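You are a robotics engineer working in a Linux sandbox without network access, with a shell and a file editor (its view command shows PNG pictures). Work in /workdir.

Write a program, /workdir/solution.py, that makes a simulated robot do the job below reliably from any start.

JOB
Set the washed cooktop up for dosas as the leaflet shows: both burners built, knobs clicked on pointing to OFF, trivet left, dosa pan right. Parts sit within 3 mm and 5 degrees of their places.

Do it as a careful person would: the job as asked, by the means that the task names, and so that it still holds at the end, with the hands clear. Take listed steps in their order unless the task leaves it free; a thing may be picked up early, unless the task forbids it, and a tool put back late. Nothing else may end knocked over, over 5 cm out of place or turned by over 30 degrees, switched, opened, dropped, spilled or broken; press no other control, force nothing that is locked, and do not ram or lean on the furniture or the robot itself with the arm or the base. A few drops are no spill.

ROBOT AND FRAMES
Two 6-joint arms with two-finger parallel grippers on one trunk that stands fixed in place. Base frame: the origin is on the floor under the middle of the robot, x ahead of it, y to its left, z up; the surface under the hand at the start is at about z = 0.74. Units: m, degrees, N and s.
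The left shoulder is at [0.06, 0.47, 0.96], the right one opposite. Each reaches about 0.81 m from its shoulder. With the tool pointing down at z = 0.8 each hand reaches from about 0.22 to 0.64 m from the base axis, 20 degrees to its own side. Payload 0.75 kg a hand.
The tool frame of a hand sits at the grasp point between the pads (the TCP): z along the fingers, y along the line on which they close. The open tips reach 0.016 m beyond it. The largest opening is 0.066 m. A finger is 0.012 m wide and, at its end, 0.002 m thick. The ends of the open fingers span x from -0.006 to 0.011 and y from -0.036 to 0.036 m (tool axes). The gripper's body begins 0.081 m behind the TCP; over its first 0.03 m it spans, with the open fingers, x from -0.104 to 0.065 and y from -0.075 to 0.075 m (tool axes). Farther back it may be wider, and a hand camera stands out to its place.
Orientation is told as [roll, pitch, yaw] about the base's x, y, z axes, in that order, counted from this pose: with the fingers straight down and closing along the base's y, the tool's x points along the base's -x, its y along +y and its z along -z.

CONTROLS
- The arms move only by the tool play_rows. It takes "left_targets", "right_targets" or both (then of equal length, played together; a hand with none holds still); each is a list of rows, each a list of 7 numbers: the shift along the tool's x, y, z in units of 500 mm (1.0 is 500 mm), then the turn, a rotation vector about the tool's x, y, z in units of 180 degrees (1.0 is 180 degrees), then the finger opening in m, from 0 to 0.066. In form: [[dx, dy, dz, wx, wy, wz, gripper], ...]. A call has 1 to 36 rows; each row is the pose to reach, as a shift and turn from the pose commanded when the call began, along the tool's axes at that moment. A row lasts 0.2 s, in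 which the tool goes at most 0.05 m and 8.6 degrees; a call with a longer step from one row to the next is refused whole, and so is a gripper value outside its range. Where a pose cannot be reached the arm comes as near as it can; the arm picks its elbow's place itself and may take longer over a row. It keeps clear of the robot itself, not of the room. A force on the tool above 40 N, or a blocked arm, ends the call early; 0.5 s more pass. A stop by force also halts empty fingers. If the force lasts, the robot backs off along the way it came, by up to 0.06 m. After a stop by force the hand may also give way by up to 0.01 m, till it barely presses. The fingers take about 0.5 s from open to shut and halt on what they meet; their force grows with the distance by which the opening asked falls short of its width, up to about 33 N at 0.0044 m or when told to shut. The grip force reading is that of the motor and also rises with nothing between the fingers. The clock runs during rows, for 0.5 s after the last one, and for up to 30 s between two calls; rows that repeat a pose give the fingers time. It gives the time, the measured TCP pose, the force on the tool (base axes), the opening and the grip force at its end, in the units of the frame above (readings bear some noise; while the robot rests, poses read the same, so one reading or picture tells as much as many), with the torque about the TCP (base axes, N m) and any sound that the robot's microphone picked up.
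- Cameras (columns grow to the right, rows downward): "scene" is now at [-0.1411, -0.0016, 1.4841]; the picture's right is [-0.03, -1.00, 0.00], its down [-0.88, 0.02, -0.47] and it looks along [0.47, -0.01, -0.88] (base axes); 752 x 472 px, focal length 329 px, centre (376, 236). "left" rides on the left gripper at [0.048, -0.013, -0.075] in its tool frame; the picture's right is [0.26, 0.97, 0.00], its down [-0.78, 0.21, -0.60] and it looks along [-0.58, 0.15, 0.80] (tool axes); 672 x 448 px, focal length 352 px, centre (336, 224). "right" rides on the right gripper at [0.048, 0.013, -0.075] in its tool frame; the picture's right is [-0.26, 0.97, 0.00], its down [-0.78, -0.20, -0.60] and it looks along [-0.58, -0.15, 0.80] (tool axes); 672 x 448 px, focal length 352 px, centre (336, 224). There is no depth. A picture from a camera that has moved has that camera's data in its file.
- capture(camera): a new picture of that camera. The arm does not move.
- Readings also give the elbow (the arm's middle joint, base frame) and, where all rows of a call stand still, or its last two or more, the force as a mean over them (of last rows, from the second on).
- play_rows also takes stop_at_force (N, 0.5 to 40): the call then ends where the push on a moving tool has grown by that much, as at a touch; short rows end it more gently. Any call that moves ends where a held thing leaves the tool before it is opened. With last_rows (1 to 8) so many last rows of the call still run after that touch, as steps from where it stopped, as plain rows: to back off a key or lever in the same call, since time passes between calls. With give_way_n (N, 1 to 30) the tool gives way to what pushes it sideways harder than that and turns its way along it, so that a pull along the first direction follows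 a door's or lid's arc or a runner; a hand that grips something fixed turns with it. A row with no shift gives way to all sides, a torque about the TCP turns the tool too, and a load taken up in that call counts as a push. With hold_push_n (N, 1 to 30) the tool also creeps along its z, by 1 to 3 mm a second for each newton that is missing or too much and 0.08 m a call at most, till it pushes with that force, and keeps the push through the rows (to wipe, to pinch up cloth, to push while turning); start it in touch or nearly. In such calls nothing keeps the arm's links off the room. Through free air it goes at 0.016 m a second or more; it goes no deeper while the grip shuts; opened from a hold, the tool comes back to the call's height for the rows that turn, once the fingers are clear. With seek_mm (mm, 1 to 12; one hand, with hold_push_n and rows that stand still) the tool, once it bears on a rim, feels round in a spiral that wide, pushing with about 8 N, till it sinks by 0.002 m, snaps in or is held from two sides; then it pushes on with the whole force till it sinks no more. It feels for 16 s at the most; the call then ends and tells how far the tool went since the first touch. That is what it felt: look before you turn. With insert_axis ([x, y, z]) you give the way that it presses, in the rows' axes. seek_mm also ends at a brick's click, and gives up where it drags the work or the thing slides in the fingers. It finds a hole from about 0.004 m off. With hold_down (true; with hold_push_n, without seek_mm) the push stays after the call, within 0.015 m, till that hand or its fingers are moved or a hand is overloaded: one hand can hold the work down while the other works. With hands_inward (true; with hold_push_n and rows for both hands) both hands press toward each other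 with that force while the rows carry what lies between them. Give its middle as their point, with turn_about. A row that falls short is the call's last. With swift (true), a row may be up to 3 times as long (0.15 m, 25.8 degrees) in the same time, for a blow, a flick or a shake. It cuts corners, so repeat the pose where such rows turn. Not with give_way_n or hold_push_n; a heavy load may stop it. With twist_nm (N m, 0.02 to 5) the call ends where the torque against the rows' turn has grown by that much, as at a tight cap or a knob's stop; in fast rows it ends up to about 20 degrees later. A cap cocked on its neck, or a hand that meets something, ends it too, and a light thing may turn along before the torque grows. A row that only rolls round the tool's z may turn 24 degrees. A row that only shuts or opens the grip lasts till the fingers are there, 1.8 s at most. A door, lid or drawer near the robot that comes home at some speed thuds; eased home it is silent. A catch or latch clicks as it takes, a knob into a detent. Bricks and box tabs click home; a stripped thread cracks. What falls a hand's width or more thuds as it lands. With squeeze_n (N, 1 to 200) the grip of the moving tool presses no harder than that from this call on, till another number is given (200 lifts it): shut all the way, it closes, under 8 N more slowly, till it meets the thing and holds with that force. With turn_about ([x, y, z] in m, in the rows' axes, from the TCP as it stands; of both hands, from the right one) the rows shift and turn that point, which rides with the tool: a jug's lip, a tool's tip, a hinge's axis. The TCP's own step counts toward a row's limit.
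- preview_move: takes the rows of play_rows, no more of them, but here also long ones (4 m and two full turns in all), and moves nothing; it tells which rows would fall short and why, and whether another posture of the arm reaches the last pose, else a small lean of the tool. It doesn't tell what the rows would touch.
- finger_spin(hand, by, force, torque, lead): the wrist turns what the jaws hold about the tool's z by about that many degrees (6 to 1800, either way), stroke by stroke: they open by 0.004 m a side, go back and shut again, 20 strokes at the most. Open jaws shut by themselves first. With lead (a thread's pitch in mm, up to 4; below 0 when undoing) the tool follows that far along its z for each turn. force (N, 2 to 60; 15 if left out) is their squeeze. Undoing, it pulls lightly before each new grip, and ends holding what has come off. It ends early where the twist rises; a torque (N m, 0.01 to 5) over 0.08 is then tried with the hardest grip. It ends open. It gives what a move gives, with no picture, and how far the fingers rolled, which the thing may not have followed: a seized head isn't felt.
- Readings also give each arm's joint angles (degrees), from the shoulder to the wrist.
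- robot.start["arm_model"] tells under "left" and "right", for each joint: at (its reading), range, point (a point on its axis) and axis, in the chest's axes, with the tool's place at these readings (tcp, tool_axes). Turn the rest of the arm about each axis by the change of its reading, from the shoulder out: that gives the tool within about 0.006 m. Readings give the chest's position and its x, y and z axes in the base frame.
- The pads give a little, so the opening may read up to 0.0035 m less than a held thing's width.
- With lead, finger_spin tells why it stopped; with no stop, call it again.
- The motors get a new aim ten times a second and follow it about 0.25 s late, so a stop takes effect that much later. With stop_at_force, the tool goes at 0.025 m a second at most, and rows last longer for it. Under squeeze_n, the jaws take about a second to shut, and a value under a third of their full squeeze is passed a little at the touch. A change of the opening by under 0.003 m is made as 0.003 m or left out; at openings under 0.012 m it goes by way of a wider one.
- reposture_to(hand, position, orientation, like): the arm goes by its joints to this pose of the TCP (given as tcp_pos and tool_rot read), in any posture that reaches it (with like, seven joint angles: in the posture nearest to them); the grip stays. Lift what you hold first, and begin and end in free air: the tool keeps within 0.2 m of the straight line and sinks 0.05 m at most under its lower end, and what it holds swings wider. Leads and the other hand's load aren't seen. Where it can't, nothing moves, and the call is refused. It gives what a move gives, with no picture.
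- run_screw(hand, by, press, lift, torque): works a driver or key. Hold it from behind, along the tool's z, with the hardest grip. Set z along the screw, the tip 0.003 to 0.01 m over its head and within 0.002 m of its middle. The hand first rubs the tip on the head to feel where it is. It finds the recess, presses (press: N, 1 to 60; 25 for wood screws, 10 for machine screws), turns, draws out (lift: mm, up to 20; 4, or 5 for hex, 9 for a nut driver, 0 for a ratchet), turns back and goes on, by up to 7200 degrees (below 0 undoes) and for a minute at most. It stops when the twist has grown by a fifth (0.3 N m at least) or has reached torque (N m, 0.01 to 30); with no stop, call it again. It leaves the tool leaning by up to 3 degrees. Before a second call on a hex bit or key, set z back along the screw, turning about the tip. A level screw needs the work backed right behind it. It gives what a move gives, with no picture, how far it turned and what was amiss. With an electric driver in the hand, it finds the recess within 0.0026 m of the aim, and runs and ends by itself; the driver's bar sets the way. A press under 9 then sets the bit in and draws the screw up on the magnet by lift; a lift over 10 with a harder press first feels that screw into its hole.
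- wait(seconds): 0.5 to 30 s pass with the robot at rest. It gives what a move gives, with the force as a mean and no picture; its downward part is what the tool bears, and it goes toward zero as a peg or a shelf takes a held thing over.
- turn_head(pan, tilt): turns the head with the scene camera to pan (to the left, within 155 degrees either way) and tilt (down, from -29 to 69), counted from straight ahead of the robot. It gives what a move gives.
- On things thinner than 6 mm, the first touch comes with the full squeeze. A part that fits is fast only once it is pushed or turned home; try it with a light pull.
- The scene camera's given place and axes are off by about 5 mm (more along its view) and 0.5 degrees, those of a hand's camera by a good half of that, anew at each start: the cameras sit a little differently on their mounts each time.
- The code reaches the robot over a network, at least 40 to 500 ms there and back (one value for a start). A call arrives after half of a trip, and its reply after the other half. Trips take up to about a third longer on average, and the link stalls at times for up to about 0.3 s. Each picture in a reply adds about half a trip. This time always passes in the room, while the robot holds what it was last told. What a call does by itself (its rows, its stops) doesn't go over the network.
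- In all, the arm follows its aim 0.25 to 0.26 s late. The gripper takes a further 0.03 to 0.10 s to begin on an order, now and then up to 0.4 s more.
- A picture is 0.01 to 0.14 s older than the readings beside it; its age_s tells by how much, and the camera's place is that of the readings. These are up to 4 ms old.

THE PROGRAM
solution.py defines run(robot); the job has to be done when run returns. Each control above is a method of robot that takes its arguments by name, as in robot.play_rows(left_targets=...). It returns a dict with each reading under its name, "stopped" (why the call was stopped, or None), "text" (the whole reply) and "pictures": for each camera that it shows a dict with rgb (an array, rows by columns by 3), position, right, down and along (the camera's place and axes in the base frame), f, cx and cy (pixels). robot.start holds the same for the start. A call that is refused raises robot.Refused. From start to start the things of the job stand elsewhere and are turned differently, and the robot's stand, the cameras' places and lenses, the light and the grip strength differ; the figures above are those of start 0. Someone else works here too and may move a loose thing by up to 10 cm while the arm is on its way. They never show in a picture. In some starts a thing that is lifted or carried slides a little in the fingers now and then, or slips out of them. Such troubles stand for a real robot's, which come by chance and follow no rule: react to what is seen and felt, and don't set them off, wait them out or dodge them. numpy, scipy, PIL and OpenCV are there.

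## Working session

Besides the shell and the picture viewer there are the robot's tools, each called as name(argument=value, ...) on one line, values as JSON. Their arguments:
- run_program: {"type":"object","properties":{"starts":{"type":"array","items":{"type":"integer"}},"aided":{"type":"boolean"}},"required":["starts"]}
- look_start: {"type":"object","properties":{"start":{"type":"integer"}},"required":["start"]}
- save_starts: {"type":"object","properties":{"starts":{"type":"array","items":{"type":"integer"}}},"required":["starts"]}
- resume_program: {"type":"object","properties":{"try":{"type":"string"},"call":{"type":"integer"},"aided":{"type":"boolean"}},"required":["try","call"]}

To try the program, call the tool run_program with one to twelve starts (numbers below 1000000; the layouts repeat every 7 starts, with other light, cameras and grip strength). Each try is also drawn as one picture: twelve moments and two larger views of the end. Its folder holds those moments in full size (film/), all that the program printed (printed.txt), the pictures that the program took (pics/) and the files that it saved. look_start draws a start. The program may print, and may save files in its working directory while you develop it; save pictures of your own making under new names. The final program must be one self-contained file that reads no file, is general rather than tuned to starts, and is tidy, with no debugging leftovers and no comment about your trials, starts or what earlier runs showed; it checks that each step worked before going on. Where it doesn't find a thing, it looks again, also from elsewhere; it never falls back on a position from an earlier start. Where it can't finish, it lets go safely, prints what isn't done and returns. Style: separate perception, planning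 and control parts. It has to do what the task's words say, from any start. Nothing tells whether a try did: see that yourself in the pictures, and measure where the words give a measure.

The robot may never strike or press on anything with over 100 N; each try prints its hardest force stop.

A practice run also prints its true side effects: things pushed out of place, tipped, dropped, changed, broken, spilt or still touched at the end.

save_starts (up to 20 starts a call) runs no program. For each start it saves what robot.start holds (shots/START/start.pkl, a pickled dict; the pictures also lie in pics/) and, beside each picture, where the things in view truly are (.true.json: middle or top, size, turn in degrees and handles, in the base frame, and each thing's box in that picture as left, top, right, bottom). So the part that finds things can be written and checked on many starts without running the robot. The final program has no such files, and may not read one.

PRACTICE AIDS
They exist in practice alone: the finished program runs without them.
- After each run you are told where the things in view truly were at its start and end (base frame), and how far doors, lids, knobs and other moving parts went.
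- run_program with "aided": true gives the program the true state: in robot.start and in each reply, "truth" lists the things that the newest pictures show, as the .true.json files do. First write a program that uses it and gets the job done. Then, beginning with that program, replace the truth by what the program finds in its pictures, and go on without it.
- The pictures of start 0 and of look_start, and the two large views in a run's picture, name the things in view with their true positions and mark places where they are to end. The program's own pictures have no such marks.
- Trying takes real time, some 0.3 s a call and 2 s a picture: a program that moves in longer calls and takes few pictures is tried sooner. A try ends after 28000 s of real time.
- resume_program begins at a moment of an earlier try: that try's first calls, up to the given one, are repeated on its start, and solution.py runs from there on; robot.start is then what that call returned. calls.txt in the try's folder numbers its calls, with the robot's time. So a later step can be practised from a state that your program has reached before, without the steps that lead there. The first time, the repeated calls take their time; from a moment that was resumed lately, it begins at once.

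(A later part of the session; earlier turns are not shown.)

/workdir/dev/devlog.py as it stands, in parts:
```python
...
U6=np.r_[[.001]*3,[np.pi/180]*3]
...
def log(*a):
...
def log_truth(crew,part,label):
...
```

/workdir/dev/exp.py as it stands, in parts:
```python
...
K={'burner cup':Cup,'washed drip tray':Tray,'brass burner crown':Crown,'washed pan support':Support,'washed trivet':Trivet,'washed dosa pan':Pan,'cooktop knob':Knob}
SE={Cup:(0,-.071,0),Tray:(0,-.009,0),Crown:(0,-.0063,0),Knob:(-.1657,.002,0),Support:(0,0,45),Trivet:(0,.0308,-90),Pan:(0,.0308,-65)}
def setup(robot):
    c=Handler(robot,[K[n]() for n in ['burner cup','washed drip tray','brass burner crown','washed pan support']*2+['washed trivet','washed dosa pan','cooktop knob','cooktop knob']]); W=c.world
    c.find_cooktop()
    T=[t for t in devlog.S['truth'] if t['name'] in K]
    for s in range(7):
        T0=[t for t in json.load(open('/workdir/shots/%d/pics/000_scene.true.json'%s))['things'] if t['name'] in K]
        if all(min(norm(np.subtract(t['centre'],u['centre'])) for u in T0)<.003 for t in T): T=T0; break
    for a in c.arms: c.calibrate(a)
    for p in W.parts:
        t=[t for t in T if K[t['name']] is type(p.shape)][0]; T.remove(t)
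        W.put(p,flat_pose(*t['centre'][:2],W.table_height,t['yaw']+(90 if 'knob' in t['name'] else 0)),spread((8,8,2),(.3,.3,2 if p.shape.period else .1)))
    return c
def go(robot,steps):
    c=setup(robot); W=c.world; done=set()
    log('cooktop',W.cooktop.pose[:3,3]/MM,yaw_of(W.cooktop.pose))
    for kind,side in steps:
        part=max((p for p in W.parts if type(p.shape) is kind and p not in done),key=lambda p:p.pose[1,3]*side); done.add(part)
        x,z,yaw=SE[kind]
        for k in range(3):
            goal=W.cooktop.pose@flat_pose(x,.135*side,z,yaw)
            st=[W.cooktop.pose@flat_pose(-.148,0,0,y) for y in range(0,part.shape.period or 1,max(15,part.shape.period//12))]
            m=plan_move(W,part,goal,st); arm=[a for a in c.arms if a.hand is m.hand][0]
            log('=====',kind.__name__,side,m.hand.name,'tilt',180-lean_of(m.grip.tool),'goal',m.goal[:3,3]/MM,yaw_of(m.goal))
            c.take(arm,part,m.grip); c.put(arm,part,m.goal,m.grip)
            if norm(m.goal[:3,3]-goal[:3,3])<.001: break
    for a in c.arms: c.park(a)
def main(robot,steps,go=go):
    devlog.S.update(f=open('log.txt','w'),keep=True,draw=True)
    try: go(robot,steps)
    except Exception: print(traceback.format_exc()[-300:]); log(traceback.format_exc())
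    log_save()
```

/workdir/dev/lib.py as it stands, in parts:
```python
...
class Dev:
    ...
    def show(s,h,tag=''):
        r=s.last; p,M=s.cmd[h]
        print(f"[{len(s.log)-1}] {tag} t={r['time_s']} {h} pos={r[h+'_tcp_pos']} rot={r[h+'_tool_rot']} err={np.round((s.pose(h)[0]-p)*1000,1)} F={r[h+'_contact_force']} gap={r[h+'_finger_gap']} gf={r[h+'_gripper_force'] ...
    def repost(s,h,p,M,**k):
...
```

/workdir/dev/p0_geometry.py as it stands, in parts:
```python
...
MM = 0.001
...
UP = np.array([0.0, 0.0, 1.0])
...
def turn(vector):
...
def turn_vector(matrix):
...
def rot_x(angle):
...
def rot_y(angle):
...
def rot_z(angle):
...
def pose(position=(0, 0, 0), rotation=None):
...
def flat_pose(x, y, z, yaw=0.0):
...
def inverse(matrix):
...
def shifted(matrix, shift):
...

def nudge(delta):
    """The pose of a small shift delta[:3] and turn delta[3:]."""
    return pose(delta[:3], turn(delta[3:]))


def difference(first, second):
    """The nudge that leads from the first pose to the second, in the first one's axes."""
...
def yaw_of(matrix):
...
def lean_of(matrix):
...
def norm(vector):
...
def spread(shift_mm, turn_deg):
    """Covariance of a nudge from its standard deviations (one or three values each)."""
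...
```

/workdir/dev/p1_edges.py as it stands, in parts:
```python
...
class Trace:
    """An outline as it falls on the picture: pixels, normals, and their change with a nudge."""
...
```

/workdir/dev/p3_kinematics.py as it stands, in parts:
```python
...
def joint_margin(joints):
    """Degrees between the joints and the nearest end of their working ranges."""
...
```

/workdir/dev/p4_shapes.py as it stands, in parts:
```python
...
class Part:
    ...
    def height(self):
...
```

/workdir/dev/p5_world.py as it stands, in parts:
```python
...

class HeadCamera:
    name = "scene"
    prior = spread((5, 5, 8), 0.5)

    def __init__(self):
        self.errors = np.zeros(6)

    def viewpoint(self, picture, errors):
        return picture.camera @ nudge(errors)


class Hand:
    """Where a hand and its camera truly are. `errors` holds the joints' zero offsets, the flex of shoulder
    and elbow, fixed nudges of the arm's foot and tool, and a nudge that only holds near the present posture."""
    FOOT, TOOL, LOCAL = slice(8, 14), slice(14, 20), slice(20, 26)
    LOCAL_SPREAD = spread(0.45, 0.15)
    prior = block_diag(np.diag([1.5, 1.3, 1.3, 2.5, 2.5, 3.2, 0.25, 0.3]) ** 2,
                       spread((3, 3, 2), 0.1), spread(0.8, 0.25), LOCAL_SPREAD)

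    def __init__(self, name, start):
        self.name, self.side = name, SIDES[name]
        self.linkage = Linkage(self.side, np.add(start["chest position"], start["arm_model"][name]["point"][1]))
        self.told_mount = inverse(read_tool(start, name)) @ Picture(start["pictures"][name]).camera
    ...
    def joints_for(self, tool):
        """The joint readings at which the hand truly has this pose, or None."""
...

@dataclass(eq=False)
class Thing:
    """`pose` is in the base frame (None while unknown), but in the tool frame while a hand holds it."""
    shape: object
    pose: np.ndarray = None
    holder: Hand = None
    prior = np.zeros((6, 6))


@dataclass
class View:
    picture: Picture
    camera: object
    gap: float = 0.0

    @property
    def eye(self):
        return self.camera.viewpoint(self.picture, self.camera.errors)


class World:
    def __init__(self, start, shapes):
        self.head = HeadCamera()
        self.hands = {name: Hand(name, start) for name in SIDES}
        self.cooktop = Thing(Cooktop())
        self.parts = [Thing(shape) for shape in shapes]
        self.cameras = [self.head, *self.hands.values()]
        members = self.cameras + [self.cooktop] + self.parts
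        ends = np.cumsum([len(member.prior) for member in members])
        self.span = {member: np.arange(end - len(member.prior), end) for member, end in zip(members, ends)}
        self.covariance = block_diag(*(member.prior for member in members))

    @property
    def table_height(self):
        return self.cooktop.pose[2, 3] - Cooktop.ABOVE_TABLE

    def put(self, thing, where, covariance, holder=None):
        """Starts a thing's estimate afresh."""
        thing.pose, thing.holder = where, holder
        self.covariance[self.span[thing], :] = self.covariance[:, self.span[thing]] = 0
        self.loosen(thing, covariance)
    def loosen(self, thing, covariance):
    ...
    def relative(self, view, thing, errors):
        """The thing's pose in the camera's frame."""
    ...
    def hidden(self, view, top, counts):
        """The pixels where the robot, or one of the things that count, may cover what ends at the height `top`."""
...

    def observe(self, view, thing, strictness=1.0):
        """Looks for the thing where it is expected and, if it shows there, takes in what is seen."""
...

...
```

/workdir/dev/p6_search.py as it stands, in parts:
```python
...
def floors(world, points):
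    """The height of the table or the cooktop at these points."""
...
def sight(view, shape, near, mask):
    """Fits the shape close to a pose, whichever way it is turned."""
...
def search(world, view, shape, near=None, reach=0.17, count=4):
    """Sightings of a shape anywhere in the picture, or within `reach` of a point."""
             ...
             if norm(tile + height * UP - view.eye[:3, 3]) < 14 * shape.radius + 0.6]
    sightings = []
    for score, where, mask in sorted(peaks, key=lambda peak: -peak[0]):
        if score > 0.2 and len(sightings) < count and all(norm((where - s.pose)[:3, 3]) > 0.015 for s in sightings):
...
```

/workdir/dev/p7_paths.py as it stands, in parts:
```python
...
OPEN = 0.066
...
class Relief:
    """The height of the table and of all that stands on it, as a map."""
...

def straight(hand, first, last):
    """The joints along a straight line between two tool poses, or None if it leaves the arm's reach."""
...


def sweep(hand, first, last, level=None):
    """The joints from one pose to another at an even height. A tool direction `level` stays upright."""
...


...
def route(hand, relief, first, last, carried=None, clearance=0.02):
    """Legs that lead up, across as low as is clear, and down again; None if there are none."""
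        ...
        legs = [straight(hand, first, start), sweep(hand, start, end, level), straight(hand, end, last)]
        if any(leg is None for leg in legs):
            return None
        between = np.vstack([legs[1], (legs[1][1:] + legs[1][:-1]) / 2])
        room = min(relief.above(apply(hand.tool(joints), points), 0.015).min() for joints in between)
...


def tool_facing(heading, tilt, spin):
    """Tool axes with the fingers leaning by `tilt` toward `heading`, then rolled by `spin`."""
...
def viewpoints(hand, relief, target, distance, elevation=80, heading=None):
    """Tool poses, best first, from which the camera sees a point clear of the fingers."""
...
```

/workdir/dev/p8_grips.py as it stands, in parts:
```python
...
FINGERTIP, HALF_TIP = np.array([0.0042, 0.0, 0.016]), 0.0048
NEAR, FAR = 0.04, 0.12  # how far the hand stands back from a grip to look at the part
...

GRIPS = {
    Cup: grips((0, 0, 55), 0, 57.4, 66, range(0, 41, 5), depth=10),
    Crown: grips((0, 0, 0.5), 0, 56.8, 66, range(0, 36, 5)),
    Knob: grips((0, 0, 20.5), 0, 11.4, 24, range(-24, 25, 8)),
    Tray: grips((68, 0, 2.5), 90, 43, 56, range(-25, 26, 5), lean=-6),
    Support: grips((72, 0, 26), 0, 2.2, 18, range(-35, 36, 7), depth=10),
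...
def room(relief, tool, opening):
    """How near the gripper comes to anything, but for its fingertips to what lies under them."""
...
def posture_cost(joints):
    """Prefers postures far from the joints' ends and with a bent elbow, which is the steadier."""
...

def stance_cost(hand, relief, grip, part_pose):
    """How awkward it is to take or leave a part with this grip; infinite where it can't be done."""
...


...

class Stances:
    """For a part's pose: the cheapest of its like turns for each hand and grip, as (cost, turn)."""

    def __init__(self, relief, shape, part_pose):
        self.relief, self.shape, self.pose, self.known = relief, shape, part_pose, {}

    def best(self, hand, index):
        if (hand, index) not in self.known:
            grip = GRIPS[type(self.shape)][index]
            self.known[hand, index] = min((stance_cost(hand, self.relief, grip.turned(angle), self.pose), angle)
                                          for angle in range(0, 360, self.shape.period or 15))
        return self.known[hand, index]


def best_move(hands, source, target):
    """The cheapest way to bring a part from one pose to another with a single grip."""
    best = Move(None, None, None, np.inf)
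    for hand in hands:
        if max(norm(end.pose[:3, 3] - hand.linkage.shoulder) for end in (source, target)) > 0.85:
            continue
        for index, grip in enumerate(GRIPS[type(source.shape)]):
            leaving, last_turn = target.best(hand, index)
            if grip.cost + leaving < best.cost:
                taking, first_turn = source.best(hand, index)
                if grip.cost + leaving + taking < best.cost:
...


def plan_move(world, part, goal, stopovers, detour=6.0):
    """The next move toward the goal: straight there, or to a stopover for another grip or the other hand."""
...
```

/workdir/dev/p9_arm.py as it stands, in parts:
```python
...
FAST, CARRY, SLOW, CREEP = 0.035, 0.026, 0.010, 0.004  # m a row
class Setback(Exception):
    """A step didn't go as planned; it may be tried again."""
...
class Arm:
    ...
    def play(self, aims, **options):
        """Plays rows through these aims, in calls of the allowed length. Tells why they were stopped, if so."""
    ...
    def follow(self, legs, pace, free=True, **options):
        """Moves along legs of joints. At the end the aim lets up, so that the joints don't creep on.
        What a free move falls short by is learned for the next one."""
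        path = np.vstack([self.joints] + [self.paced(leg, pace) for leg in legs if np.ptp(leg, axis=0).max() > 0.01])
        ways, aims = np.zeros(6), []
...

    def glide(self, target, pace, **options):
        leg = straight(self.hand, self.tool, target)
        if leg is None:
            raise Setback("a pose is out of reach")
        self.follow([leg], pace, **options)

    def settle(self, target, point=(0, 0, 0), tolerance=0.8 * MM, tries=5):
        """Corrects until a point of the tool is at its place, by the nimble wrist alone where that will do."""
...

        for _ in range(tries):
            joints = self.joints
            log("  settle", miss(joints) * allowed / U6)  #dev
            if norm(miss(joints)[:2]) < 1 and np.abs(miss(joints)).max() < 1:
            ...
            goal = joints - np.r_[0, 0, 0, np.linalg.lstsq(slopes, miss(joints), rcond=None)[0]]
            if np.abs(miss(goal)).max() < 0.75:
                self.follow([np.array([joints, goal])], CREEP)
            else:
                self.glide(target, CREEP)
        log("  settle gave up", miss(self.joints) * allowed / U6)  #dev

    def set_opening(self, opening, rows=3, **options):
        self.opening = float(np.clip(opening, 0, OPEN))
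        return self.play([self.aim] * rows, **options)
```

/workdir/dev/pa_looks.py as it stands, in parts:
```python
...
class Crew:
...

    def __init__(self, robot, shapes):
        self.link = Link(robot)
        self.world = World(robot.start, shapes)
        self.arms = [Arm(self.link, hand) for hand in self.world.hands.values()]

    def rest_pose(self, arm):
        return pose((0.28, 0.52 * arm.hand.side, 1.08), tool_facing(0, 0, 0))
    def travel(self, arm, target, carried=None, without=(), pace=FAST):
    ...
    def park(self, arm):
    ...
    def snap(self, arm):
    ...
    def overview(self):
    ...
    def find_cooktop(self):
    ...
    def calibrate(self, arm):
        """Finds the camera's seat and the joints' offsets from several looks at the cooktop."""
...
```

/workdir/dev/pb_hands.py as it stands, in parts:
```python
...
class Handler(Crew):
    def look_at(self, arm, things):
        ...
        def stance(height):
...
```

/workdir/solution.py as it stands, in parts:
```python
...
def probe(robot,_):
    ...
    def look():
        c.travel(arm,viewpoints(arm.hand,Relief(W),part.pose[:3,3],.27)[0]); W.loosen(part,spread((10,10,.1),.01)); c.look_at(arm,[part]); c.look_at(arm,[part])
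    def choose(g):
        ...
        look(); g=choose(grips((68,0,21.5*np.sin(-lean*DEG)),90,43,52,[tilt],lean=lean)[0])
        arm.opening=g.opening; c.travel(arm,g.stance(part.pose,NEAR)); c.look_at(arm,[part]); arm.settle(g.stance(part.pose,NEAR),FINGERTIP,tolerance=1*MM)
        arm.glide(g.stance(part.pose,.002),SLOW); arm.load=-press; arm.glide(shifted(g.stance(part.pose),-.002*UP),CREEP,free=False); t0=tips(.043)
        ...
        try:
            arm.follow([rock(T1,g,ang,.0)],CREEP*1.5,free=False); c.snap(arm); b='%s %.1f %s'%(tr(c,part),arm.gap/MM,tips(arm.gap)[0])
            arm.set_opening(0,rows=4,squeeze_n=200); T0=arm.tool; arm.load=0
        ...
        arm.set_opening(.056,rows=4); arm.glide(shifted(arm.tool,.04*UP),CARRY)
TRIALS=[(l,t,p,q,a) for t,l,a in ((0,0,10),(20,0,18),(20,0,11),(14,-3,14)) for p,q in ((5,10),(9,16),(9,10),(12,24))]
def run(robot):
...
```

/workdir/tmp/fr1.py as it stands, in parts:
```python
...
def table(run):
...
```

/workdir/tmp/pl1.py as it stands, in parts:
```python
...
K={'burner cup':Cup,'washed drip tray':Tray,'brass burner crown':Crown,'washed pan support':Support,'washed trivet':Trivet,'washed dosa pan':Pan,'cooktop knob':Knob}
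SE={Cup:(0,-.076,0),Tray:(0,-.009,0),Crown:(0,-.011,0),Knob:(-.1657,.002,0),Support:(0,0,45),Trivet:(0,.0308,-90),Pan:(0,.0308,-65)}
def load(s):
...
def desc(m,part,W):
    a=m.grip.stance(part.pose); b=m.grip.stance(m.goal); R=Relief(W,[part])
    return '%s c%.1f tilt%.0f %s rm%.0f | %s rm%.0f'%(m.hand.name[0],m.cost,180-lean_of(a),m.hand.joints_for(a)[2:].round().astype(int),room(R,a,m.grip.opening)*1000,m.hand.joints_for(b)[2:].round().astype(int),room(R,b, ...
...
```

```bash
cd /workdir; python3 - <<'EOF'
s=open('solution.py').read()
s=s.replace("W.loosen(part,spread((10,10,.1),.01)); c.look_at(arm,[part]); c.look_at(arm,[part])","""v=c.snap(arm); t=min((t for t in devlog.S['truth'] if 'tray' in t['name']),key=lambda t:norm(t['centre']-part.pose[:3,3]))
        W.put(part,flat_pose(*t['centre'][:2],W.table_height),spread((10,10,1),.2)); W.observe(v,part); c.look_at(arm,[part])""")
s=s.replace("c.look_at(arm,[part]); arm.settle(g.stance(part.pose,NEAR),FINGERTIP,tolerance=1*MM)","""ok=c.look_at(arm,[part])[0]
        if not ok: log('PROBE moved'); continue
        arm.settle(g.stance(part.pose,NEAR),FINGERTIP,tolerance=1*MM)""")
s=s.replace("for t,l,a in ((0,0,10),(20,0,18),(20,0,11),(14,-3,14))","for t,l,a in ((24,0,23),(0,0,23),(24,-3,20),(14,0,23))")
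s=s.replace("ang,.0)]","ang,.001)]")
open('solution.py','w').write(s)
EOF
```

```text
(no output)
```

run_program(starts=[0], aided=true)

```text
start 0: the program ran to its end; ended at 117 s after 48 calls; force stops 0; side effects: none; picture: runs/024_start0/film.png
truly, at the start (base frame, m): burner cup middle [0.351, 0.064, 0.777], turned -77.0 degrees; washed drip tray middle [0.29, 0.222, 0.747], turned -92.0 degrees; brass burner crown middle [0.352, -0.121, 0.748], turned -120.0 degrees; washed pan support middle [0.586, 0.337, 0.755], turned -59.0 degrees; burner cup middle [0.34, -0.023, 0.776], turned -108.0 degrees; washed drip tray middle [0.32, -0.55, 0.747], turned -99.0 degrees; brass burner crown middle [0.257, -0.075, 0.748], turned -92.0 degrees; washed pan support middle [0.412, 0.473, 0.755], turned -39.0 degrees; washed trivet middle [0.291, -0.299, 0.745], turned -61.0 degrees; washed dosa pan middle [0.672, -0.513, 0.753], turned 2.0 degrees; cooktop knob middle [0.249, 0.061, 0.756], turned -30.0 degrees; cooktop knob middle [0.232, -0.158, 0.756], turned -165.0 degrees
truly, at the end (base frame, m): burner cup middle [0.351, 0.064, 0.777], turned -77.0 degrees; washed drip tray middle [0.29, 0.222, 0.747], turned -92.0 degrees; brass burner crown middle [0.352, -0.121, 0.748], turned -120.0 degrees; washed pan support middle [0.586, 0.337, 0.755], turned -59.0 degrees; burner cup middle [0.34, -0.023, 0.776], turned -108.0 degrees; washed drip tray middle [0.359, -0.508, 0.747], turned -82.0 degrees; brass burner crown middle [0.257, -0.075, 0.748], turned -92.0 degrees; washed pan support middle [0.412, 0.473, 0.755], turned -39.0 degrees; washed trivet middle [0.291, -0.299, 0.745], turned -61.0 degrees; washed dosa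 pan middle [0.699, -0.546, 0.753], turned 26.0 degrees; cooktop knob middle [0.249, 0.061, 0.756], turned -30.0 degrees; cooktop knob middle [0.232, -0.158, 0.756], turned -165.0 degrees
34, in probe
    arm.set_opening(.056,rows=4); arm.glide(shifted(arm.tool,.04*UP),CARRY)
                                  ~~~~~~~~~^^^^^^^^^^^^^^^^^^^^^^^^^^^^^^^^
  File "/workdir/dev/p9_arm.py", line 122, in glide
    raise Setback("a pose is out of reach")
p9_arm.Setback: a pose is out of reach
```

```bash
cd /workdir/runs; grep -h "PROBE\|rror\|Setback" 024_start0/log.txt | cut -d' ' -f1,4- | sed 's/array//g; s/[][(),]//g; s/  */ /g' | cut -c1-180
```

```text
34 moved
47 0 24 9 16 23 48.1 2.3 2.4 | closed 41.3 | rocked z13 t13 44.1 48.4 3.3 | lifted lost
 raise Setback"a pose is out of reach"
p9_arm.Setback: is out of reach
```

```bash
cd /workdir; python3 - <<'EOF'
import pickle,numpy as np
L=pickle.load(open('runs/024_start0/log.pkl','rb'))
for i,(n,k,r) in enumerate(L):
    if i>28: print(i+1,r['time_s'] if 'time_s' in r else '',n,r.get('right_tcp_pos',''),r.get('right_joint angles',''),r.get('right_contact_force',''),r.get('right_finger_gap',''),[(t['centre'],t['yaw']) for t in r['truth'] if ('tray' in t['name'] or 'dosa' in t['name']) and t['centre'][1]<0] if n=='capture' else '')
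EOF
```

```text
30 72.9 play_rows [0.2872, -0.5396, 0.9214] [-16.9, -1.1, 0.0, 122.0, -0.2, 80.8, -13.5] [0.0, 0.0, -0.6] 0.0659 
31  capture     [([0.32, -0.55, 0.747], -99.0), ([0.672, -0.513, 0.753], 2.0)]
32  capture     [([0.32, -0.55, 0.747], -99.0), ([0.672, -0.513, 0.753], 2.0)]
33 78.0 play_rows [0.3721, -0.5947, 0.7969] [-36.0, 20.8, 0.0, 122.8, 34.6, 46.6, -121.4] [0.1, -0.1, -0.1] 0.0519 
34  capture     [([0.367, -0.488, 0.747], -100.0), ([0.672, -0.513, 0.753], 2.0)]
35 82.7 play_rows [0.2965, -0.542, 0.9208] [-16.9, 0.6, 0.0, 120.0, -0.1, 81.0, -13.4] [3.4, -1.2, 0.1] 0.0519 
36  capture     [([0.367, -0.488, 0.747], -100.0), ([0.672, -0.513, 0.753], 2.0)]
37  capture     [([0.367, -0.488, 0.747], -100.0), ([0.672, -0.513, 0.753], 2.0)]
38 87.6 play_rows [0.4205, -0.5356, 0.7941] [-23.2, 22.9, 0.0, 119.3, 36.6, 43.5, -110.3] [-0.7, 0.1, -1.0] 0.0519 
39  capture     [([0.367, -0.488, 0.747], -100.0), ([0.672, -0.513, 0.753], 2.0)]
40 90.0 play_rows [0.4193, -0.5333, 0.795] [-23.2, 22.8, 0.0, 119.3, 36.8, 44.3, -110.3] [-2.3, 1.4, 0.2] 0.0519 
41 92.9 play_rows [0.428, -0.5212, 0.7604] [-21.0, 28.5, 0.0, 119.4, 42.8, 38.3, -115.2] [2.2, -1.1, -0.3] 0.0519 
42 94.9 play_rows [0.4275, -0.5217, 0.7599] [-20.9, 28.5, 0.0, 119.2, 41.8, 38.3, -115.5] [-5.0, 2.7, 16.0] 0.0523 
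43 97.6 play_rows [0.426, -0.5212, 0.76] [-20.8, 28.4, 0.0, 119.4, 41.6, 38.3, -115.7] [-3.8, 0.9, 16.9] 0.0413 
44 105.8 play_rows [0.4221, -0.5093, 0.7655] [-16.5, 22.1, 0.0, 135.5, 94.1, 19.0, -41.6] [-0.2, 3.3, 3.1] 0.0257 
45 112.8 play_rows [0.4235, -0.5227, 0.7689] [-17.5, 21.4, 0.0, 136.8, 106.0, 17.9, 174.5] [-4.4, -0.3, 13.3] 0.0441 
46  capture     [([0.355, -0.51, 0.76], -81.0), ([0.699, -0.546, 0.753], 26.0)]
47 114.5 play_rows [0.4233, -0.5225, 0.7689] [-17.8, 21.5, 0.0, 136.8, 105.4, 18.3, 174.5] [-5.3, -0.8, 12.8] 0.0437 
48 116.6 play_rows [0.4264, -0.5243, 0.7715] [-17.9, 21.3, 0.0, 136.6, 106.8, 18.6, 173.4] [1.7, -1.7, 3.5] 0.0554 
```

View /workdir/runs/024_start0/film.png

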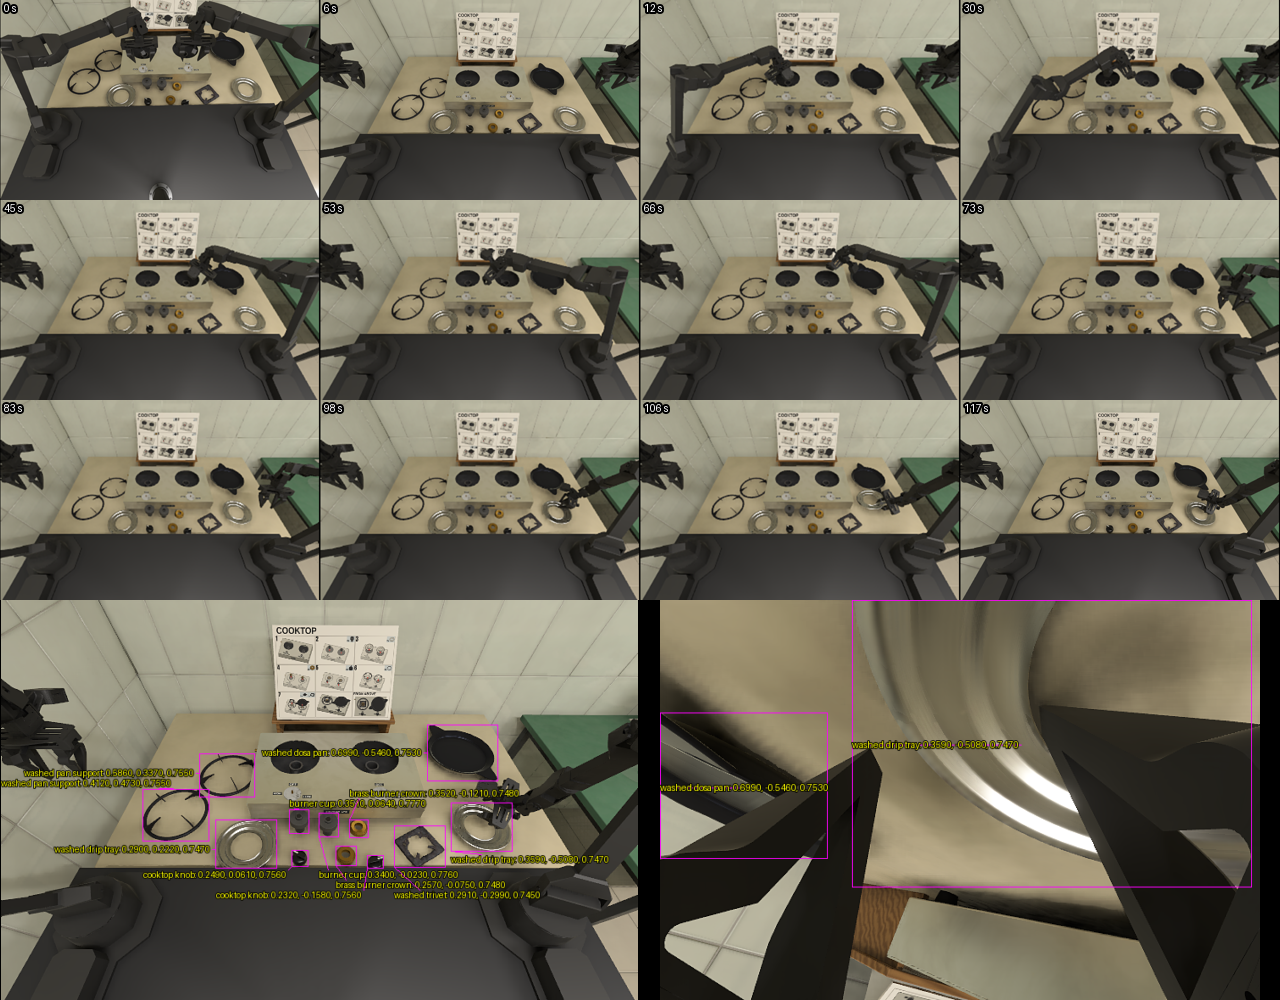

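```bash
cd /workdir
cd dev; python3 - <<'EOF'
s=open('p0_geometry.py').read()
s=s.replace('''def nudge(delta):''','''def hinge(point, rotation):
    """The motion that turns things about a point."""
    return pose(point - rotation @ point, rotation)


def nudge(delta):''')
open('p0_geometry.py','w').write(s)

s=open('p7_paths.py').read()
a=s.index("def straight("); b=s.index("def sweep(")
s=s[:a]+'''def leg_through(hand, tools):
    """The joints through tool poses that lie close together, or None if they leave the arm's range."""
    leg = [hand.joints_for(tool) for tool in tools]
    margins = [joint_margin(joints) for joints in leg]
    if not min(margins) > min(margins[0] - 2, -4) or np.abs(np.diff(leg, axis=0)).max() > 60:
        return None
    return np.array(leg)


def straight(hand, first, last):
    shift, rotation = last[:3, 3] - first[:3, 3], turn_vector(first[:3, :3].T @ last[:3, :3])
    shares = np.linspace(0, 1, 2 + int(norm(shift) / 0.02 + norm(rotation) / 0.15))
    return leg_through(hand, [pose(first[:3, 3] + s * shift, first[:3, :3] @ turn(s * rotation)) for s in shares])


'''+s[b:]
open('p7_paths.py','w').write(s)

s=open('p8_grips.py').read()
a=s.index("@dataclass\nclass Grip"); b=s.index("GRIPS = {")
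s=s[:a]+'''@dataclass
class Grip:
    """Tool poses in a part's frame: those it goes through in `taking` the part, the one it has while `holding`
    it, and the one for `leaving` it at its place. It holds at the gap `width` and comes and goes with `opening`."""
    taking: list
    holding: np.ndarray
    leaving: np.ndarray
    width: float
    opening: float
    cost: float

    def turned(self, angle):
        spin = flat_pose(0, 0, 0, angle)
        return replace(self, taking=[spin @ tool for tool in self.taking], holding=spin @ self.holding,
                       leaving=spin @ self.leaving)


def backed(tool, distance):
    return shifted(tool, -distance * tool[:3, 2])


def grips(point, heading, width, opening, tilts, lean=0.0, depth=0.0, cost=0.0):
    """Grips across `heading`, tilted about the closing line and leaning along it; lengths in mm.
    The fingertips go `depth` past the point or, with no depth, down to its height."""
    found = []
    for tilt in tilts:
        for spin in (0, 180):
            axes = rot_z(heading) @ rot_x(lean) @ tool_facing(0, tilt, spin)
            tip = np.multiply(point, MM) + (depth * MM * axes[:, 2] if depth else HALF_TIP * abs(axes[2, 0]) * UP)
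            tool = pose(tip - axes @ FINGERTIP, axes)
            found.append(Grip([tool], tool, tool, width * MM, opening * MM, cost + (tilt / 25) ** 2))
    return found


def rocked(grip):
    """A tray's inner lip lies flat on the table. Rocking about the inner fingertip raises the tray's near side
    and works the lip up the pad. At its place the far side lands first."""
    def raising(x, z, angle):
        return hinge(np.array([x, 0, z]) * MM, rot_y(-angle))

    taking = [raising(46.5, 0, angle) @ grip.taking[0] for angle in np.linspace(0, 23, 7)]
    holding = raising(-60, 0, -6) @ taking[-1]
    return replace(grip, taking=taking, holding=holding, leaving=raising(-88, 12, 3.5) @ holding)


'''+s[b:]
s=s.replace("Tray: grips((68, 0, 2.5), 90, 43, 56, range(-25, 26, 5), lean=-6),","Tray: [rocked(grip) for grip in grips((68, 0, 0), 90, 43, 52, range(-30, 31, 5))],")
a=s.index("def stance_cost"); b=s.index("@dataclass\nclass Move")
s=s[:a]+'''def stance_cost(hand, relief, tools, opening):
    """How awkward it is to come to the first of these tool poses and to leave from the last; infinite if impossible."""
    cost = posture_cost(hand.joints_for(tools[0]))
    if np.isfinite(cost):
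        cost = (cost + posture_cost(hand.joints_for(shifted(tools[-1], 0.05 * UP)))) / 2
    if not np.isfinite(cost):
        return np.inf
    tools = [backed(tools[0], NEAR), backed(tools[0], NEAR / 2), *tools[:-1:3], tools[-1]]
    leg = leg_through(hand, tools)
    if leg is None or min(map(joint_margin, leg)) < 0:
        return np.inf
    least = min(room(relief, tool, opening) for tool in tools)
    return cost + (0.01 / least) ** 2 if least else np.inf


'''+s[b:]
a=s.index("class Stances"); b=s.index("def best_move")
s=s[:a]+'''class Stances:
    """For a part's pose: the cheapest of its like turns for each hand and grip, as (cost, turn)."""

    def __init__(self, relief, shape, part_pose):
        self.relief, self.shape, self.pose, self.known = relief, shape, part_pose, {}

    def cost(self, hand, grip, taking):
        tools = [self.pose @ tool for tool in (grip.taking if taking else [grip.leaving])]
        return stance_cost(hand, self.relief, tools, grip.opening)

    def best(self, hand, index, taking):
        if (hand, index, taking) not in self.known:
            grip = GRIPS[type(self.shape)][index]
            self.known[hand, index, taking] = min((self.cost(hand, grip.turned(angle), taking), angle)
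                                                  for angle in range(0, 360, self.shape.period or 15))
        return self.known[hand, index, taking]


'''+s[b:]
s=s.replace("target.best(hand, index)","target.best(hand, index, taking=False)").replace("source.best(hand, index)","source.best(hand, index, taking=True)")
open('p8_grips.py','w').write(s)

s=open('p6_search.py').read()
a=s.index("    sightings = []\n")
s=s[:a]+'''    tried, sightings = [], []
    for score, where, mask in sorted(peaks, key=lambda peak: -peak[0]):
        if score < 0.2 or len(tried) == count or taken(world, shape, where):
            continue
        if all(norm((where - other)[:3, 3]) > 0.015 for other in tried):
            found = sight(view, shape, where, mask)
            tried.append(found.pose)
            log("  sighting", shape.name, found.pose[:3, 3] / MM, score, found.merit)  #dev
            rivals = {type(part.shape): part.shape for part in world.parts
                      if 0.7 < part.shape.radius / shape.radius < 1.4 and type(part.shape) is not type(shape)}
            if found.merit >= view.camera.least_merit and all(
                    sight(view, rival, found.pose, mask).merit < found.merit for rival in rivals.values()):
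                sightings.append(found)
    return sorted(sightings, key=lambda sighting: -sighting.merit)


def taken(world, shape, where):
    """Whether a known part already lies there."""
    return any(norm((part.pose - where)[:2, 3]) < 0.55 * (part.shape.radius + shape.radius)
               and (type(part.shape) is type(shape) or abs(part.pose[2, 3] - where[2, 3]) < 0.004)
               for part in world.parts if part.pose is not None and part.holder is None)


def discover(world, view, near=None):
    """Searches a picture for the parts that are missing."""
    for kind in dict.fromkeys(type(part.shape) for part in world.parts if part.pose is None):
        missing = [part for part in world.parts if part.pose is None and type(part.shape) is kind]
        for sighting in search(world, view, missing[0].shape, near, count=2 + len(missing)):
            if missing and not taken(world, sighting.shape, sighting.pose):
                world.put(missing[0], sighting.pose, leeway(sighting.shape, (8, 8, 1.5), 0.4, 4))
                if world.observe(view, missing[0]):
                    log("found", sighting.shape.name, missing[0].pose[:3, 3] / MM, yaw_of(missing[0].pose), sighting.merit)  #dev
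                    missing.pop(0)
                else:
                    missing[0].pose = None
'''
open('p6_search.py','w').write(s)

s=open('p5_world.py').read()
s=s.replace('''class HeadCamera:
    name = "scene"
''','''def leeway(shape, shift_mm, lean_deg, yaw_deg):
    """The spread of a part's pose; a round part's yaw doesn't matter."""
    return spread(shift_mm, (lean_deg, lean_deg, yaw_deg if shape.period else 0.05))


class HeadCamera:
    name, least_merit = "scene", 1.3
''')
s=s.replace('''    FOOT, TOOL, LOCAL = slice''','''    least_merit = 1.15
    FOOT, TOOL, LOCAL = slice''')
s=s.replace('''    def observe(self, view, thing, strictness=1.0):''','''    def share_in_sight(self, view, thing):
        """How much of the thing's outline the picture should show."""
        expected = self.relative(view, thing, view.camera.errors)
        if expected[2, 3] < 0.02:
            return 0.0
        outline = thing.shape.outline(inverse(expected)[:3, 3])
        mask = self.hidden(view, thing.pose[2, 3] + thing.shape.height, lambda other: other is not thing)
        return len(Trace(view.picture, outline, expected, mask).pixels) / max(len(outline), 1)

    def observe(self, view, thing, strictness=1.0):''')
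open('p5_world.py','w').write(s)

s=open('p9_arm.py').read()
s=s.replace('''    def glide(self, target, pace, **options):
        leg = straight(self.hand, self.tool, target)
        if leg is None:
            raise Setback("a pose is out of reach")
        self.follow([leg], pace, **options)
''','''    def glide(self, target, pace, **options):
        self.follow([straight(self.hand, self.tool, target)], pace, **options)
''')
s=s.replace('''        path = np.vstack([self.joints] + [self.paced''','''        if any(leg is None for leg in legs):
            raise Setback("a pose is out of reach")
        path = np.vstack([self.joints] + [self.paced''')
s=s.replace("tolerance=0.8 * MM, tries=5","tolerance=1.0 * MM, tries=5")
s=s.replace('''            if np.abs(miss(goal)).max() < 0.75:
                self.follow([np.array([joints, goal])], CREEP)
            else:
                self.glide(target, CREEP)
''','''            if np.abs(miss(goal)).max() < 0.75:
                self.follow([np.array([joints, goal])], CREEP)
            else:
                self.glide(target, CREEP)
            stuck += norm((miss(self.joints) * allowed)[:3]) > max(4 * MM, 0.75 * norm((miss(joints) * allowed)[:3]))
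            if stuck == 2:
                raise Setback("the hand is blocked")
''')
s=s.replace('''        for _ in range(tries):
            joints = self.joints
''','''        stuck = 0
        for _ in range(tries):
            joints = self.joints
''')
open('p9_arm.py','w').write(s)

s=open('pa_looks.py').read()
s+='''
    def inspect(self, point, distance=0.32, elevation=80, heading=None):
        """A view of a point through the hand camera that gets there best."""
        relief = Relief(self.world)
        for arm in sorted(self.arms, key=lambda arm: norm(arm.hand.linkage.shoulder - point)):
            for tool in viewpoints(arm.hand, relief, point, distance, elevation, heading)[:3]:
                if route(arm.hand, relief, arm.tool, tool) is not None:
                    self.travel(arm, tool)
                    return self.snap(arm)
        raise Setback("a place can't be looked at")

    def spot(self, view, part):
        """Finds a part where it is expected, or close by."""
        if self.world.observe(view, part):
            return True
        wider = leeway(part.shape, (9, 9, 4 if part.holder else 1), 6 if part.holder else 1, 7)
        self.world.loosen(part, wider)
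        if self.world.observe(view, part, strictness=1.1):
            return True
        self.world.loosen(part, -wider)
        return False

    def review(self, view):
        """Follows the loose parts that lie in plain sight; those that aren't there count as missing."""
        for part in self.world.parts:
            if part.pose is not None and part.holder is None and part not in self.seated:
                if self.world.share_in_sight(view, part) > 0.7 and not self.spot(view, part):
                    self.miss(part)

    def miss(self, part):
        log("MISSING", part.shape.name, part.pose[:3, 3] / MM)  #dev
        self.last_seen[part], part.pose, part.holder = part.pose[:3, 3], None, None

    def missing(self):
        return [part for part in self.world.parts if part.pose is None]

    def survey(self):
        """Looks for missing parts: where they were last seen, from the head, and then all over the table."""
        for part, point in list(self.last_seen.items()):
            for heading in (None, 90, -90):
                if part.pose is None:
                    point = np.r_[point[:2], floors(self.world, point[None])]
                    discover(self.world, self.inspect(point, elevation=80 if heading is None else 65, heading=heading), point)
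        self.last_seen.clear()
        if self.missing():
            discover(self.world, self.overview())
        for x, y in self.SURVEY:
            if self.missing():
                view = self.inspect(np.array([x, y, self.world.table_height]))
                self.review(view)
                discover(self.world, view)
'''
s=s.replace('''
    def __init__(self, robot, shapes):''','''    SURVEY = ((0.3, 0), (0.3, -0.24), (0.3, 0.24), (0.32, -0.48), (0.32, 0.48), (0.63, 0.42), (0.63, -0.42),
              (0.25, 0.1), (0.25, -0.1), (0.55, 0.1), (0.55, -0.2), (0.45, -0.62), (0.45, 0.6))

    def __init__(self, robot, shapes):''')
s=s.replace('''in self.world.hands.values()]
''','''in self.world.hands.values()]
        self.seated, self.last_seen = [], {}
''')
open('pa_looks.py','w').write(s)
EOF
cat > pb_hands.py <<'EOF'
from pa_looks import *  #dev

# ======================================================================================
# Control 3: taking a part and putting it down.
# ======================================================================================

HOVER = {Cup: 0.037, Tray: 0.012, Crown: 0.015, Knob: 0.022, Support: 0.014, Trivet: 0.01, Pan: 0.012}
WEIGHT = {Cup: 1.0, Tray: 0.5, Crown: 1.0, Knob: 0.2, Support: 1.5, Trivet: 1.5, Pan: 4.0}
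FULL_SQUEEZE = 200
TUNE = dict(press=9, squeeze=16)  #dev


class Handler(Crew):
    def confirm(self, arm, part):
        if not self.spot(self.snap(arm), part):
            self.miss(part)
            raise Setback(f"the {part.shape.name} is not where it was")

    def approach(self, arm, part, grip):
        """Comes to a stop just short of the grip, looking at the part on the way."""
        def stance(back):
            return backed(part.pose @ grip.taking[0], back)

        relief = Relief(self.world, [part])
        backs = [back for back in (FAR, 0.08) if joint_margin(arm.hand.joints_for(stance(back))) > 0
                 and all(room(relief, stance(share * back), OPEN) > 0.005 for share in (1, 0.7))]
        arm.opening = OPEN if backs else grip.opening
        for back in backs[:1]:
            self.travel(arm, stance(back))
            self.confirm(arm, part)
            arm.opening = grip.opening
            arm.glide(stance(NEAR), CARRY)
        if not backs:
            self.travel(arm, stance(NEAR))
        self.confirm(arm, part)
        if np.isinf(Stances(Relief(self.world, [part]), part.shape, part.pose).cost(arm.hand, grip, taking=True)):
            raise Setback("there is no room for the grip")
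        arm.settle(stance(NEAR), FINGERTIP, tolerance=1.5 * MM)

    def rock(self, arm, part, grip):
        """Grips lightly with the fingertips pressed on the table, and rocks through the grip's poses."""
        arm.glide(backed(part.pose @ grip.taking[0], 2 * MM), SLOW)
        arm.load = -TUNE["press"]
        arm.glide(shifted(part.pose @ grip.taking[0], -2 * MM * UP), CREEP, free=False)
        arm.set_opening(0, rows=6, squeeze_n=TUNE["squeeze"])
        log("rock from", difference(part.pose @ grip.taking[0], arm.tool) / U6, arm.gap / MM)  #dev
        start = shifted(arm.tool, -MM * UP) @ inverse(grip.taking[0])
        arm.follow([leg_through(arm.hand, [start @ tool for tool in grip.taking])], 1.5 * CREEP, free=False)
        log("rocked", difference(part.pose @ grip.taking[-1], arm.tool) / U6, arm.gap / MM)  #dev

    def take(self, arm, part, grip):
        world = self.world
        self.approach(arm, part, grip)
        log_truth(self, part, "before")  #dev
        if len(grip.taking) > 1:
            self.rock(arm, part, grip)
            held = inverse(grip.holding)
        else:
            arm.glide(shifted(part.pose @ grip.holding, -1.5 * MM * UP), SLOW, free=False)
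            log("at grip", difference(part.pose @ grip.holding, arm.tool) / U6, "dz", (arm.tool - part.pose @ grip.holding)[2, 3] / MM)  #dev
            held = inverse(arm.tool) @ part.pose
        arm.set_opening(0, rows=4, squeeze_n=FULL_SQUEEZE)
        log("gap", arm.gap / MM, self.link.readings[arm.name + "_gripper_force"])  #dev
        world.put(part, held, leeway(part.shape, 2, 4, 3), arm.hand)
        self.spot(self.snap(arm), part)
        log_truth(self, part, "closed")  #dev
        arm.load = WEIGHT[type(part.shape)]
        arm.glide(shifted(arm.tool, 0.04 * UP), SLOW)
        world.loosen(part, leeway(part.shape, 1, 4, 1))
        self.spot(self.snap(arm), part)
        log("gap", arm.gap / MM, "in hand", difference(inverse(grip.holding), part.pose) / U6, self.link.readings[arm.name + "_contact_force"])  #dev
        log_truth(self, part, "lifted")  #dev

    def put(self, arm, part, seat, grip):
        world, kind = self.world, type(part.shape)
        release = seat @ grip.leaving @ inverse(grip.holding)

        def stance(height):
            return shifted(world.cooktop.pose @ release, height * UP) @ inverse(part.pose)

        def look():
            view = self.snap(arm)
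            self.spot(view, part)
            world.observe(view, world.cooktop)

        self.travel(arm, stance(HOVER[kind] + 0.025), carried=part, pace=CARRY)
        world.loosen(part, leeway(part.shape, 1, 2, 1))
        look()
        log("gap", arm.gap / MM, "in hand", difference(inverse(grip.holding), part.pose) / U6, self.link.readings[arm.name + "_contact_force"])  #dev
        arm.glide(stance(HOVER[kind]), SLOW)
        look()
        arm.settle(stance(HOVER[kind]), part.pose[:3, 3])
        log_truth(self, part, "hover")  #dev
        arm.glide(stance(-2 * MM), SLOW if kind is Cup else CREEP, free=False)
        log("down", difference(world.cooktop.pose @ release, arm.tool @ part.pose) / U6, self.link.readings[arm.name + "_contact_force"])  #dev
        look()
        log_truth(self, part, "down")  #dev
        if kind is Knob:
            for depth in (8, 14, 20, 26):
                arm.play([shifted(arm.aim, -0.006 * UP)] * 3)
                log("press", difference(world.cooktop.pose @ release, arm.tool @ part.pose) / U6, self.link.readings[arm.name + "_contact_force"])  #dev
                look()
                log_truth(self, part, "press")  #dev
        arm.load = 0.0
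        arm.glide(arm.tool, CREEP, free=False)
        world.put(part, arm.tool @ part.pose @ grip.holding @ inverse(grip.leaving), leeway(part.shape, 2, 2, 3))
        arm.set_opening(grip.opening, rows=4)
        arm.glide(backed(arm.tool, NEAR), SLOW)
        look()
        log("left at", difference(world.cooktop.pose @ seat, part.pose) / U6)  #dev
        log_truth(self, part, "left")  #dev

    def back_off(self, arm):
        for part in self.world.parts:
            if part.holder is arm.hand:
                part.pose = arm.tool @ part.pose
                self.miss(part)
        arm.load, arm.bias = 0.0, np.zeros(6)
        if arm.opening == 0:
            arm.set_opening(arm.gap + 0.012, squeeze_n=FULL_SQUEEZE)
        if arm.tool[2, 3] < 0.9:
            arm.glide(backed(arm.tool, 0.03), SLOW)
EOF
python3 - <<'EOF'
s=open('exp.py').read()
a=s.index("def setup"); b=s.index("def main")
s=s[:a]+'''def setup(robot):
    c=Handler(robot,[k() for k in (Support,Support,Pan,Tray,Tray,Trivet,Cup,Cup,Crown,Crown,Knob,Knob)]); W=c.world
    c.find_cooktop()
    for a in c.arms: c.calibrate(a)
    c.survey()
    return c
def go(robot,steps):
    c=setup(robot); W=c.world; done=c.seated
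    log('cooktop',W.cooktop.pose[:3,3]/MM,yaw_of(W.cooktop.pose))
    for kind,side in steps:
        x,z,yaw=SE[kind]
        for k in range(6):
            c.survey()
            part=max((p for p in W.parts if type(p.shape) is kind and p not in done),key=lambda p:p.pose[1,3]*side)
            goal=W.cooktop.pose@flat_pose(x,.135*side,z,yaw)
            st=[W.cooktop.pose@flat_pose(-.148,0,0,y) for y in range(0,part.shape.period or 1,max(15,part.shape.period//12))]
            m=plan_move(W,part,goal,st)
            if m is None: log('===== NO PLAN',kind.__name__,side); break
            arm=[a for a in c.arms if a.hand is m.hand][0]; seat=inverse(W.cooktop.pose)@m.goal
            log('=====',kind.__name__,side,m.hand.name,'tilt',180-lean_of(m.grip.taking[0]),'cost',m.cost,'goal',m.goal[:3,3]/MM,yaw_of(m.goal))
            try:
                c.take(arm,part,m.grip); c.put(arm,part,seat,m.grip)
            except Setback as e:
                log('SETBACK',e); c.back_off(arm); continue
            if norm(m.goal[:3,3]-goal[:3,3])<.001: done.append(part); break
    for a in c.arms: c.park(a)
'''+s[b:]
s=s.replace("Tray:(0,-.009,0)","Tray:(0,-.011,0)")
open('exp.py','w').write(s)
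s=open('../tmp/pl1.py').read()
s=s.replace("a=m.grip.stance(part.pose); b=m.grip.stance(m.goal)","a=part.pose@m.grip.taking[0]; b=m.goal@m.grip.leaving").replace("Cup:(0,-.076,0),Tray:(0,-.009,0),Crown:(0,-.011,0)","Cup:(0,-.071,0),Tray:(0,-.011,0),Crown:(0,-.0063,0)")
open('../tmp/pl1.py','w').write(s)
EOF
cd ..; python3 tmp/pl1.py 0 1 2 3 4 5 6 | grep "Tray\|NONE\|Pan\|Crown"
cat > solution.py <<'EOF'
import sys; sys.path.insert(0,'/workdir/dev')
from exp import *
def run(robot):
    main(robot,[(Cup,1),(Cup,-1),(Tray,1),(Tray,-1),(Crown,1),(Crown,-1),(Knob,1),(Knob,-1),(Support,-1),(Support,1),(Trivet,1),(Pan,-1)])
EOF
```

```text
0 Tray     1 l c3.6 tilt30 [ 134   43   45 -151] rm18 | [58 21 43 -2] rm8 0.3s
0 Tray    -1 r c2.5 tilt15 [122  -6  48 -11] rm18 | [  60   12   51 -152] rm8 0.4s
0 Crown    1 l c5.5 tilt25 [ 69  28  52 -79] rm8 | [47 -4 57  6] rm8 0.2s
0 Crown   -1 r c3.1 tilt20 [101 -30  43  97] rm12 | [66  1 52 -1] rm8 0.3s
0 Pan     -1 r c0.7 tilt45 [101  79  39 148] rm18 | [ 63 -47  78  14] rm18 0.1s
1 Tray     1 l c3.5 tilt30 [ 136   47   42 -149] rm12 | [ 47  38  72 -50] rm12 0.4s
1 Tray    -1 r c2.3 tilt10 [133  -4  35  -4] rm18 | [  57   15   54 -151] rm8 0.4s
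1 Crown    1 l c7.0 tilt20 [ 57  24  67 -97] rm8 | [39 -1 64  7] rm8 0.2s
1 Crown   -1 r c3.1 tilt20 [100 -31  36  89] rm12 | [ 66 -14  53  43] rm8 0.4s
1 Knob    -1 NONE 0.1s
1 Pan     -1 r c0.7 tilt45 [113  87  37 138] rm18 | [ 82 -52  62  19] rm18 0.1s
2 Tray     1 l c2.9 tilt30 [ 131   37   46 -151] rm18 | [ 51  31  55 -29] rm12 0.2s
2 Tray    -1 r c3.8 tilt25 [123  34  39  48] rm18 | [  49  -34   58 -154] rm8 0.2s
2 Crown    1 l c4.2 tilt30 [  64   29   71 -118] rm18 | [52 -2 46 -2] rm8 0.2s
2 Crown   -1 r c3.6 tilt30 [ 82 -40  56 115] rm18 | [57 -5 41  3] rm8 0.2s
2 Pan     -1 r c0.7 tilt45 [111  84  33 138] rm18 | [ 73 -55  55   3] rm18 0.1s
3 Tray     1 l c4.8 tilt25 [136  40  37  31] rm8 | [ 57  27  53 156] rm8 0.4s
3 Tray    -1 r c2.4 tilt10 [134  -7  36 -13] rm18 | [  55   14   57 -154] rm8 0.4s
3 Crown    1 l c4.3 tilt25 [  53   25   70 -106] rm12 | [52 -6 51  5] rm8 0.2s
3 Crown   -1 r c3.1 tilt20 [102 -32  37  87] rm12 | [ 64 -14  55  39] rm8 0.4s
3 Pan     -1 r c0.7 tilt45 [115  90  38 132] rm18 | [ 94 -57  52  13] rm18 0.1s
4 Tray     1 l c3.6 tilt30 [ 133   39   44 -153] rm18 | [ 57  27  42 -10] rm8 0.3s
4 Tray    -1 r c3.9 tilt30 [ 134   24   49 -160] rm18 | [55 26 44 -5] rm8 0.2s
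4 Crown    1 l c3.9 tilt30 [ 96  46  24 104] rm12 | [ 56  14  44 155] rm8 0.2s
4 Crown   -1 r c3.8 tilt30 [ 74 -32  64 118] rm18 | [54  0 44  3] rm8 0.2s
4 Pan     -1 r c0.7 tilt45 [ 83  58  56 153] rm18 | [ 72 -50  57   4] rm18 0.1s
5 Tray     1 l c4.8 tilt25 [137  44  37  33] rm8 | [  54   12   43 -158] rm8 0.4s
5 Tray    -1 r c1.6 tilt20 [126  -3  48  -7] rm18 | [ 60  30  77 120] rm12 0.3s
5 Crown    1 l c4.3 tilt25 [  52   28   73 -109] rm18 | [ 52   8  52 -14] rm8 0.2s
5 Crown   -1 r c3.1 tilt20 [106 -32  36  88] rm12 | [ 65 -12  55  36] rm8 0.4s
5 Knob     1 NONE 0.1s
5 Pan     -1 r c0.7 tilt45 [114  91  37 131] rm18 | [ 81 -50  64  11] rm18 0.1s
6 Tray     1 l c4.7 tilt25 [ 133   33   42 -148] rm18 | [54 21 47  1] rm8 0.4s
6 Tray    -1 r c2.1 tilt20 [124  -4  50  -6] rm18 | [ 50  28  88 113] rm12 0.3s
6 Crown    1 l c6.9 tilt20 [  50   21   72 -104] rm8 | [42 -3 61  7] rm8 0.2s
6 Crown   -1 r c2.7 tilt20 [113 -33  32  95] rm18 | [ 65 -11  54  40] rm8 0.3s
6 Pan     -1 r c0.7 tilt45 [ 78  57  58 154] rm18 | [ 65 -46  75  16] rm18 0.1s
```

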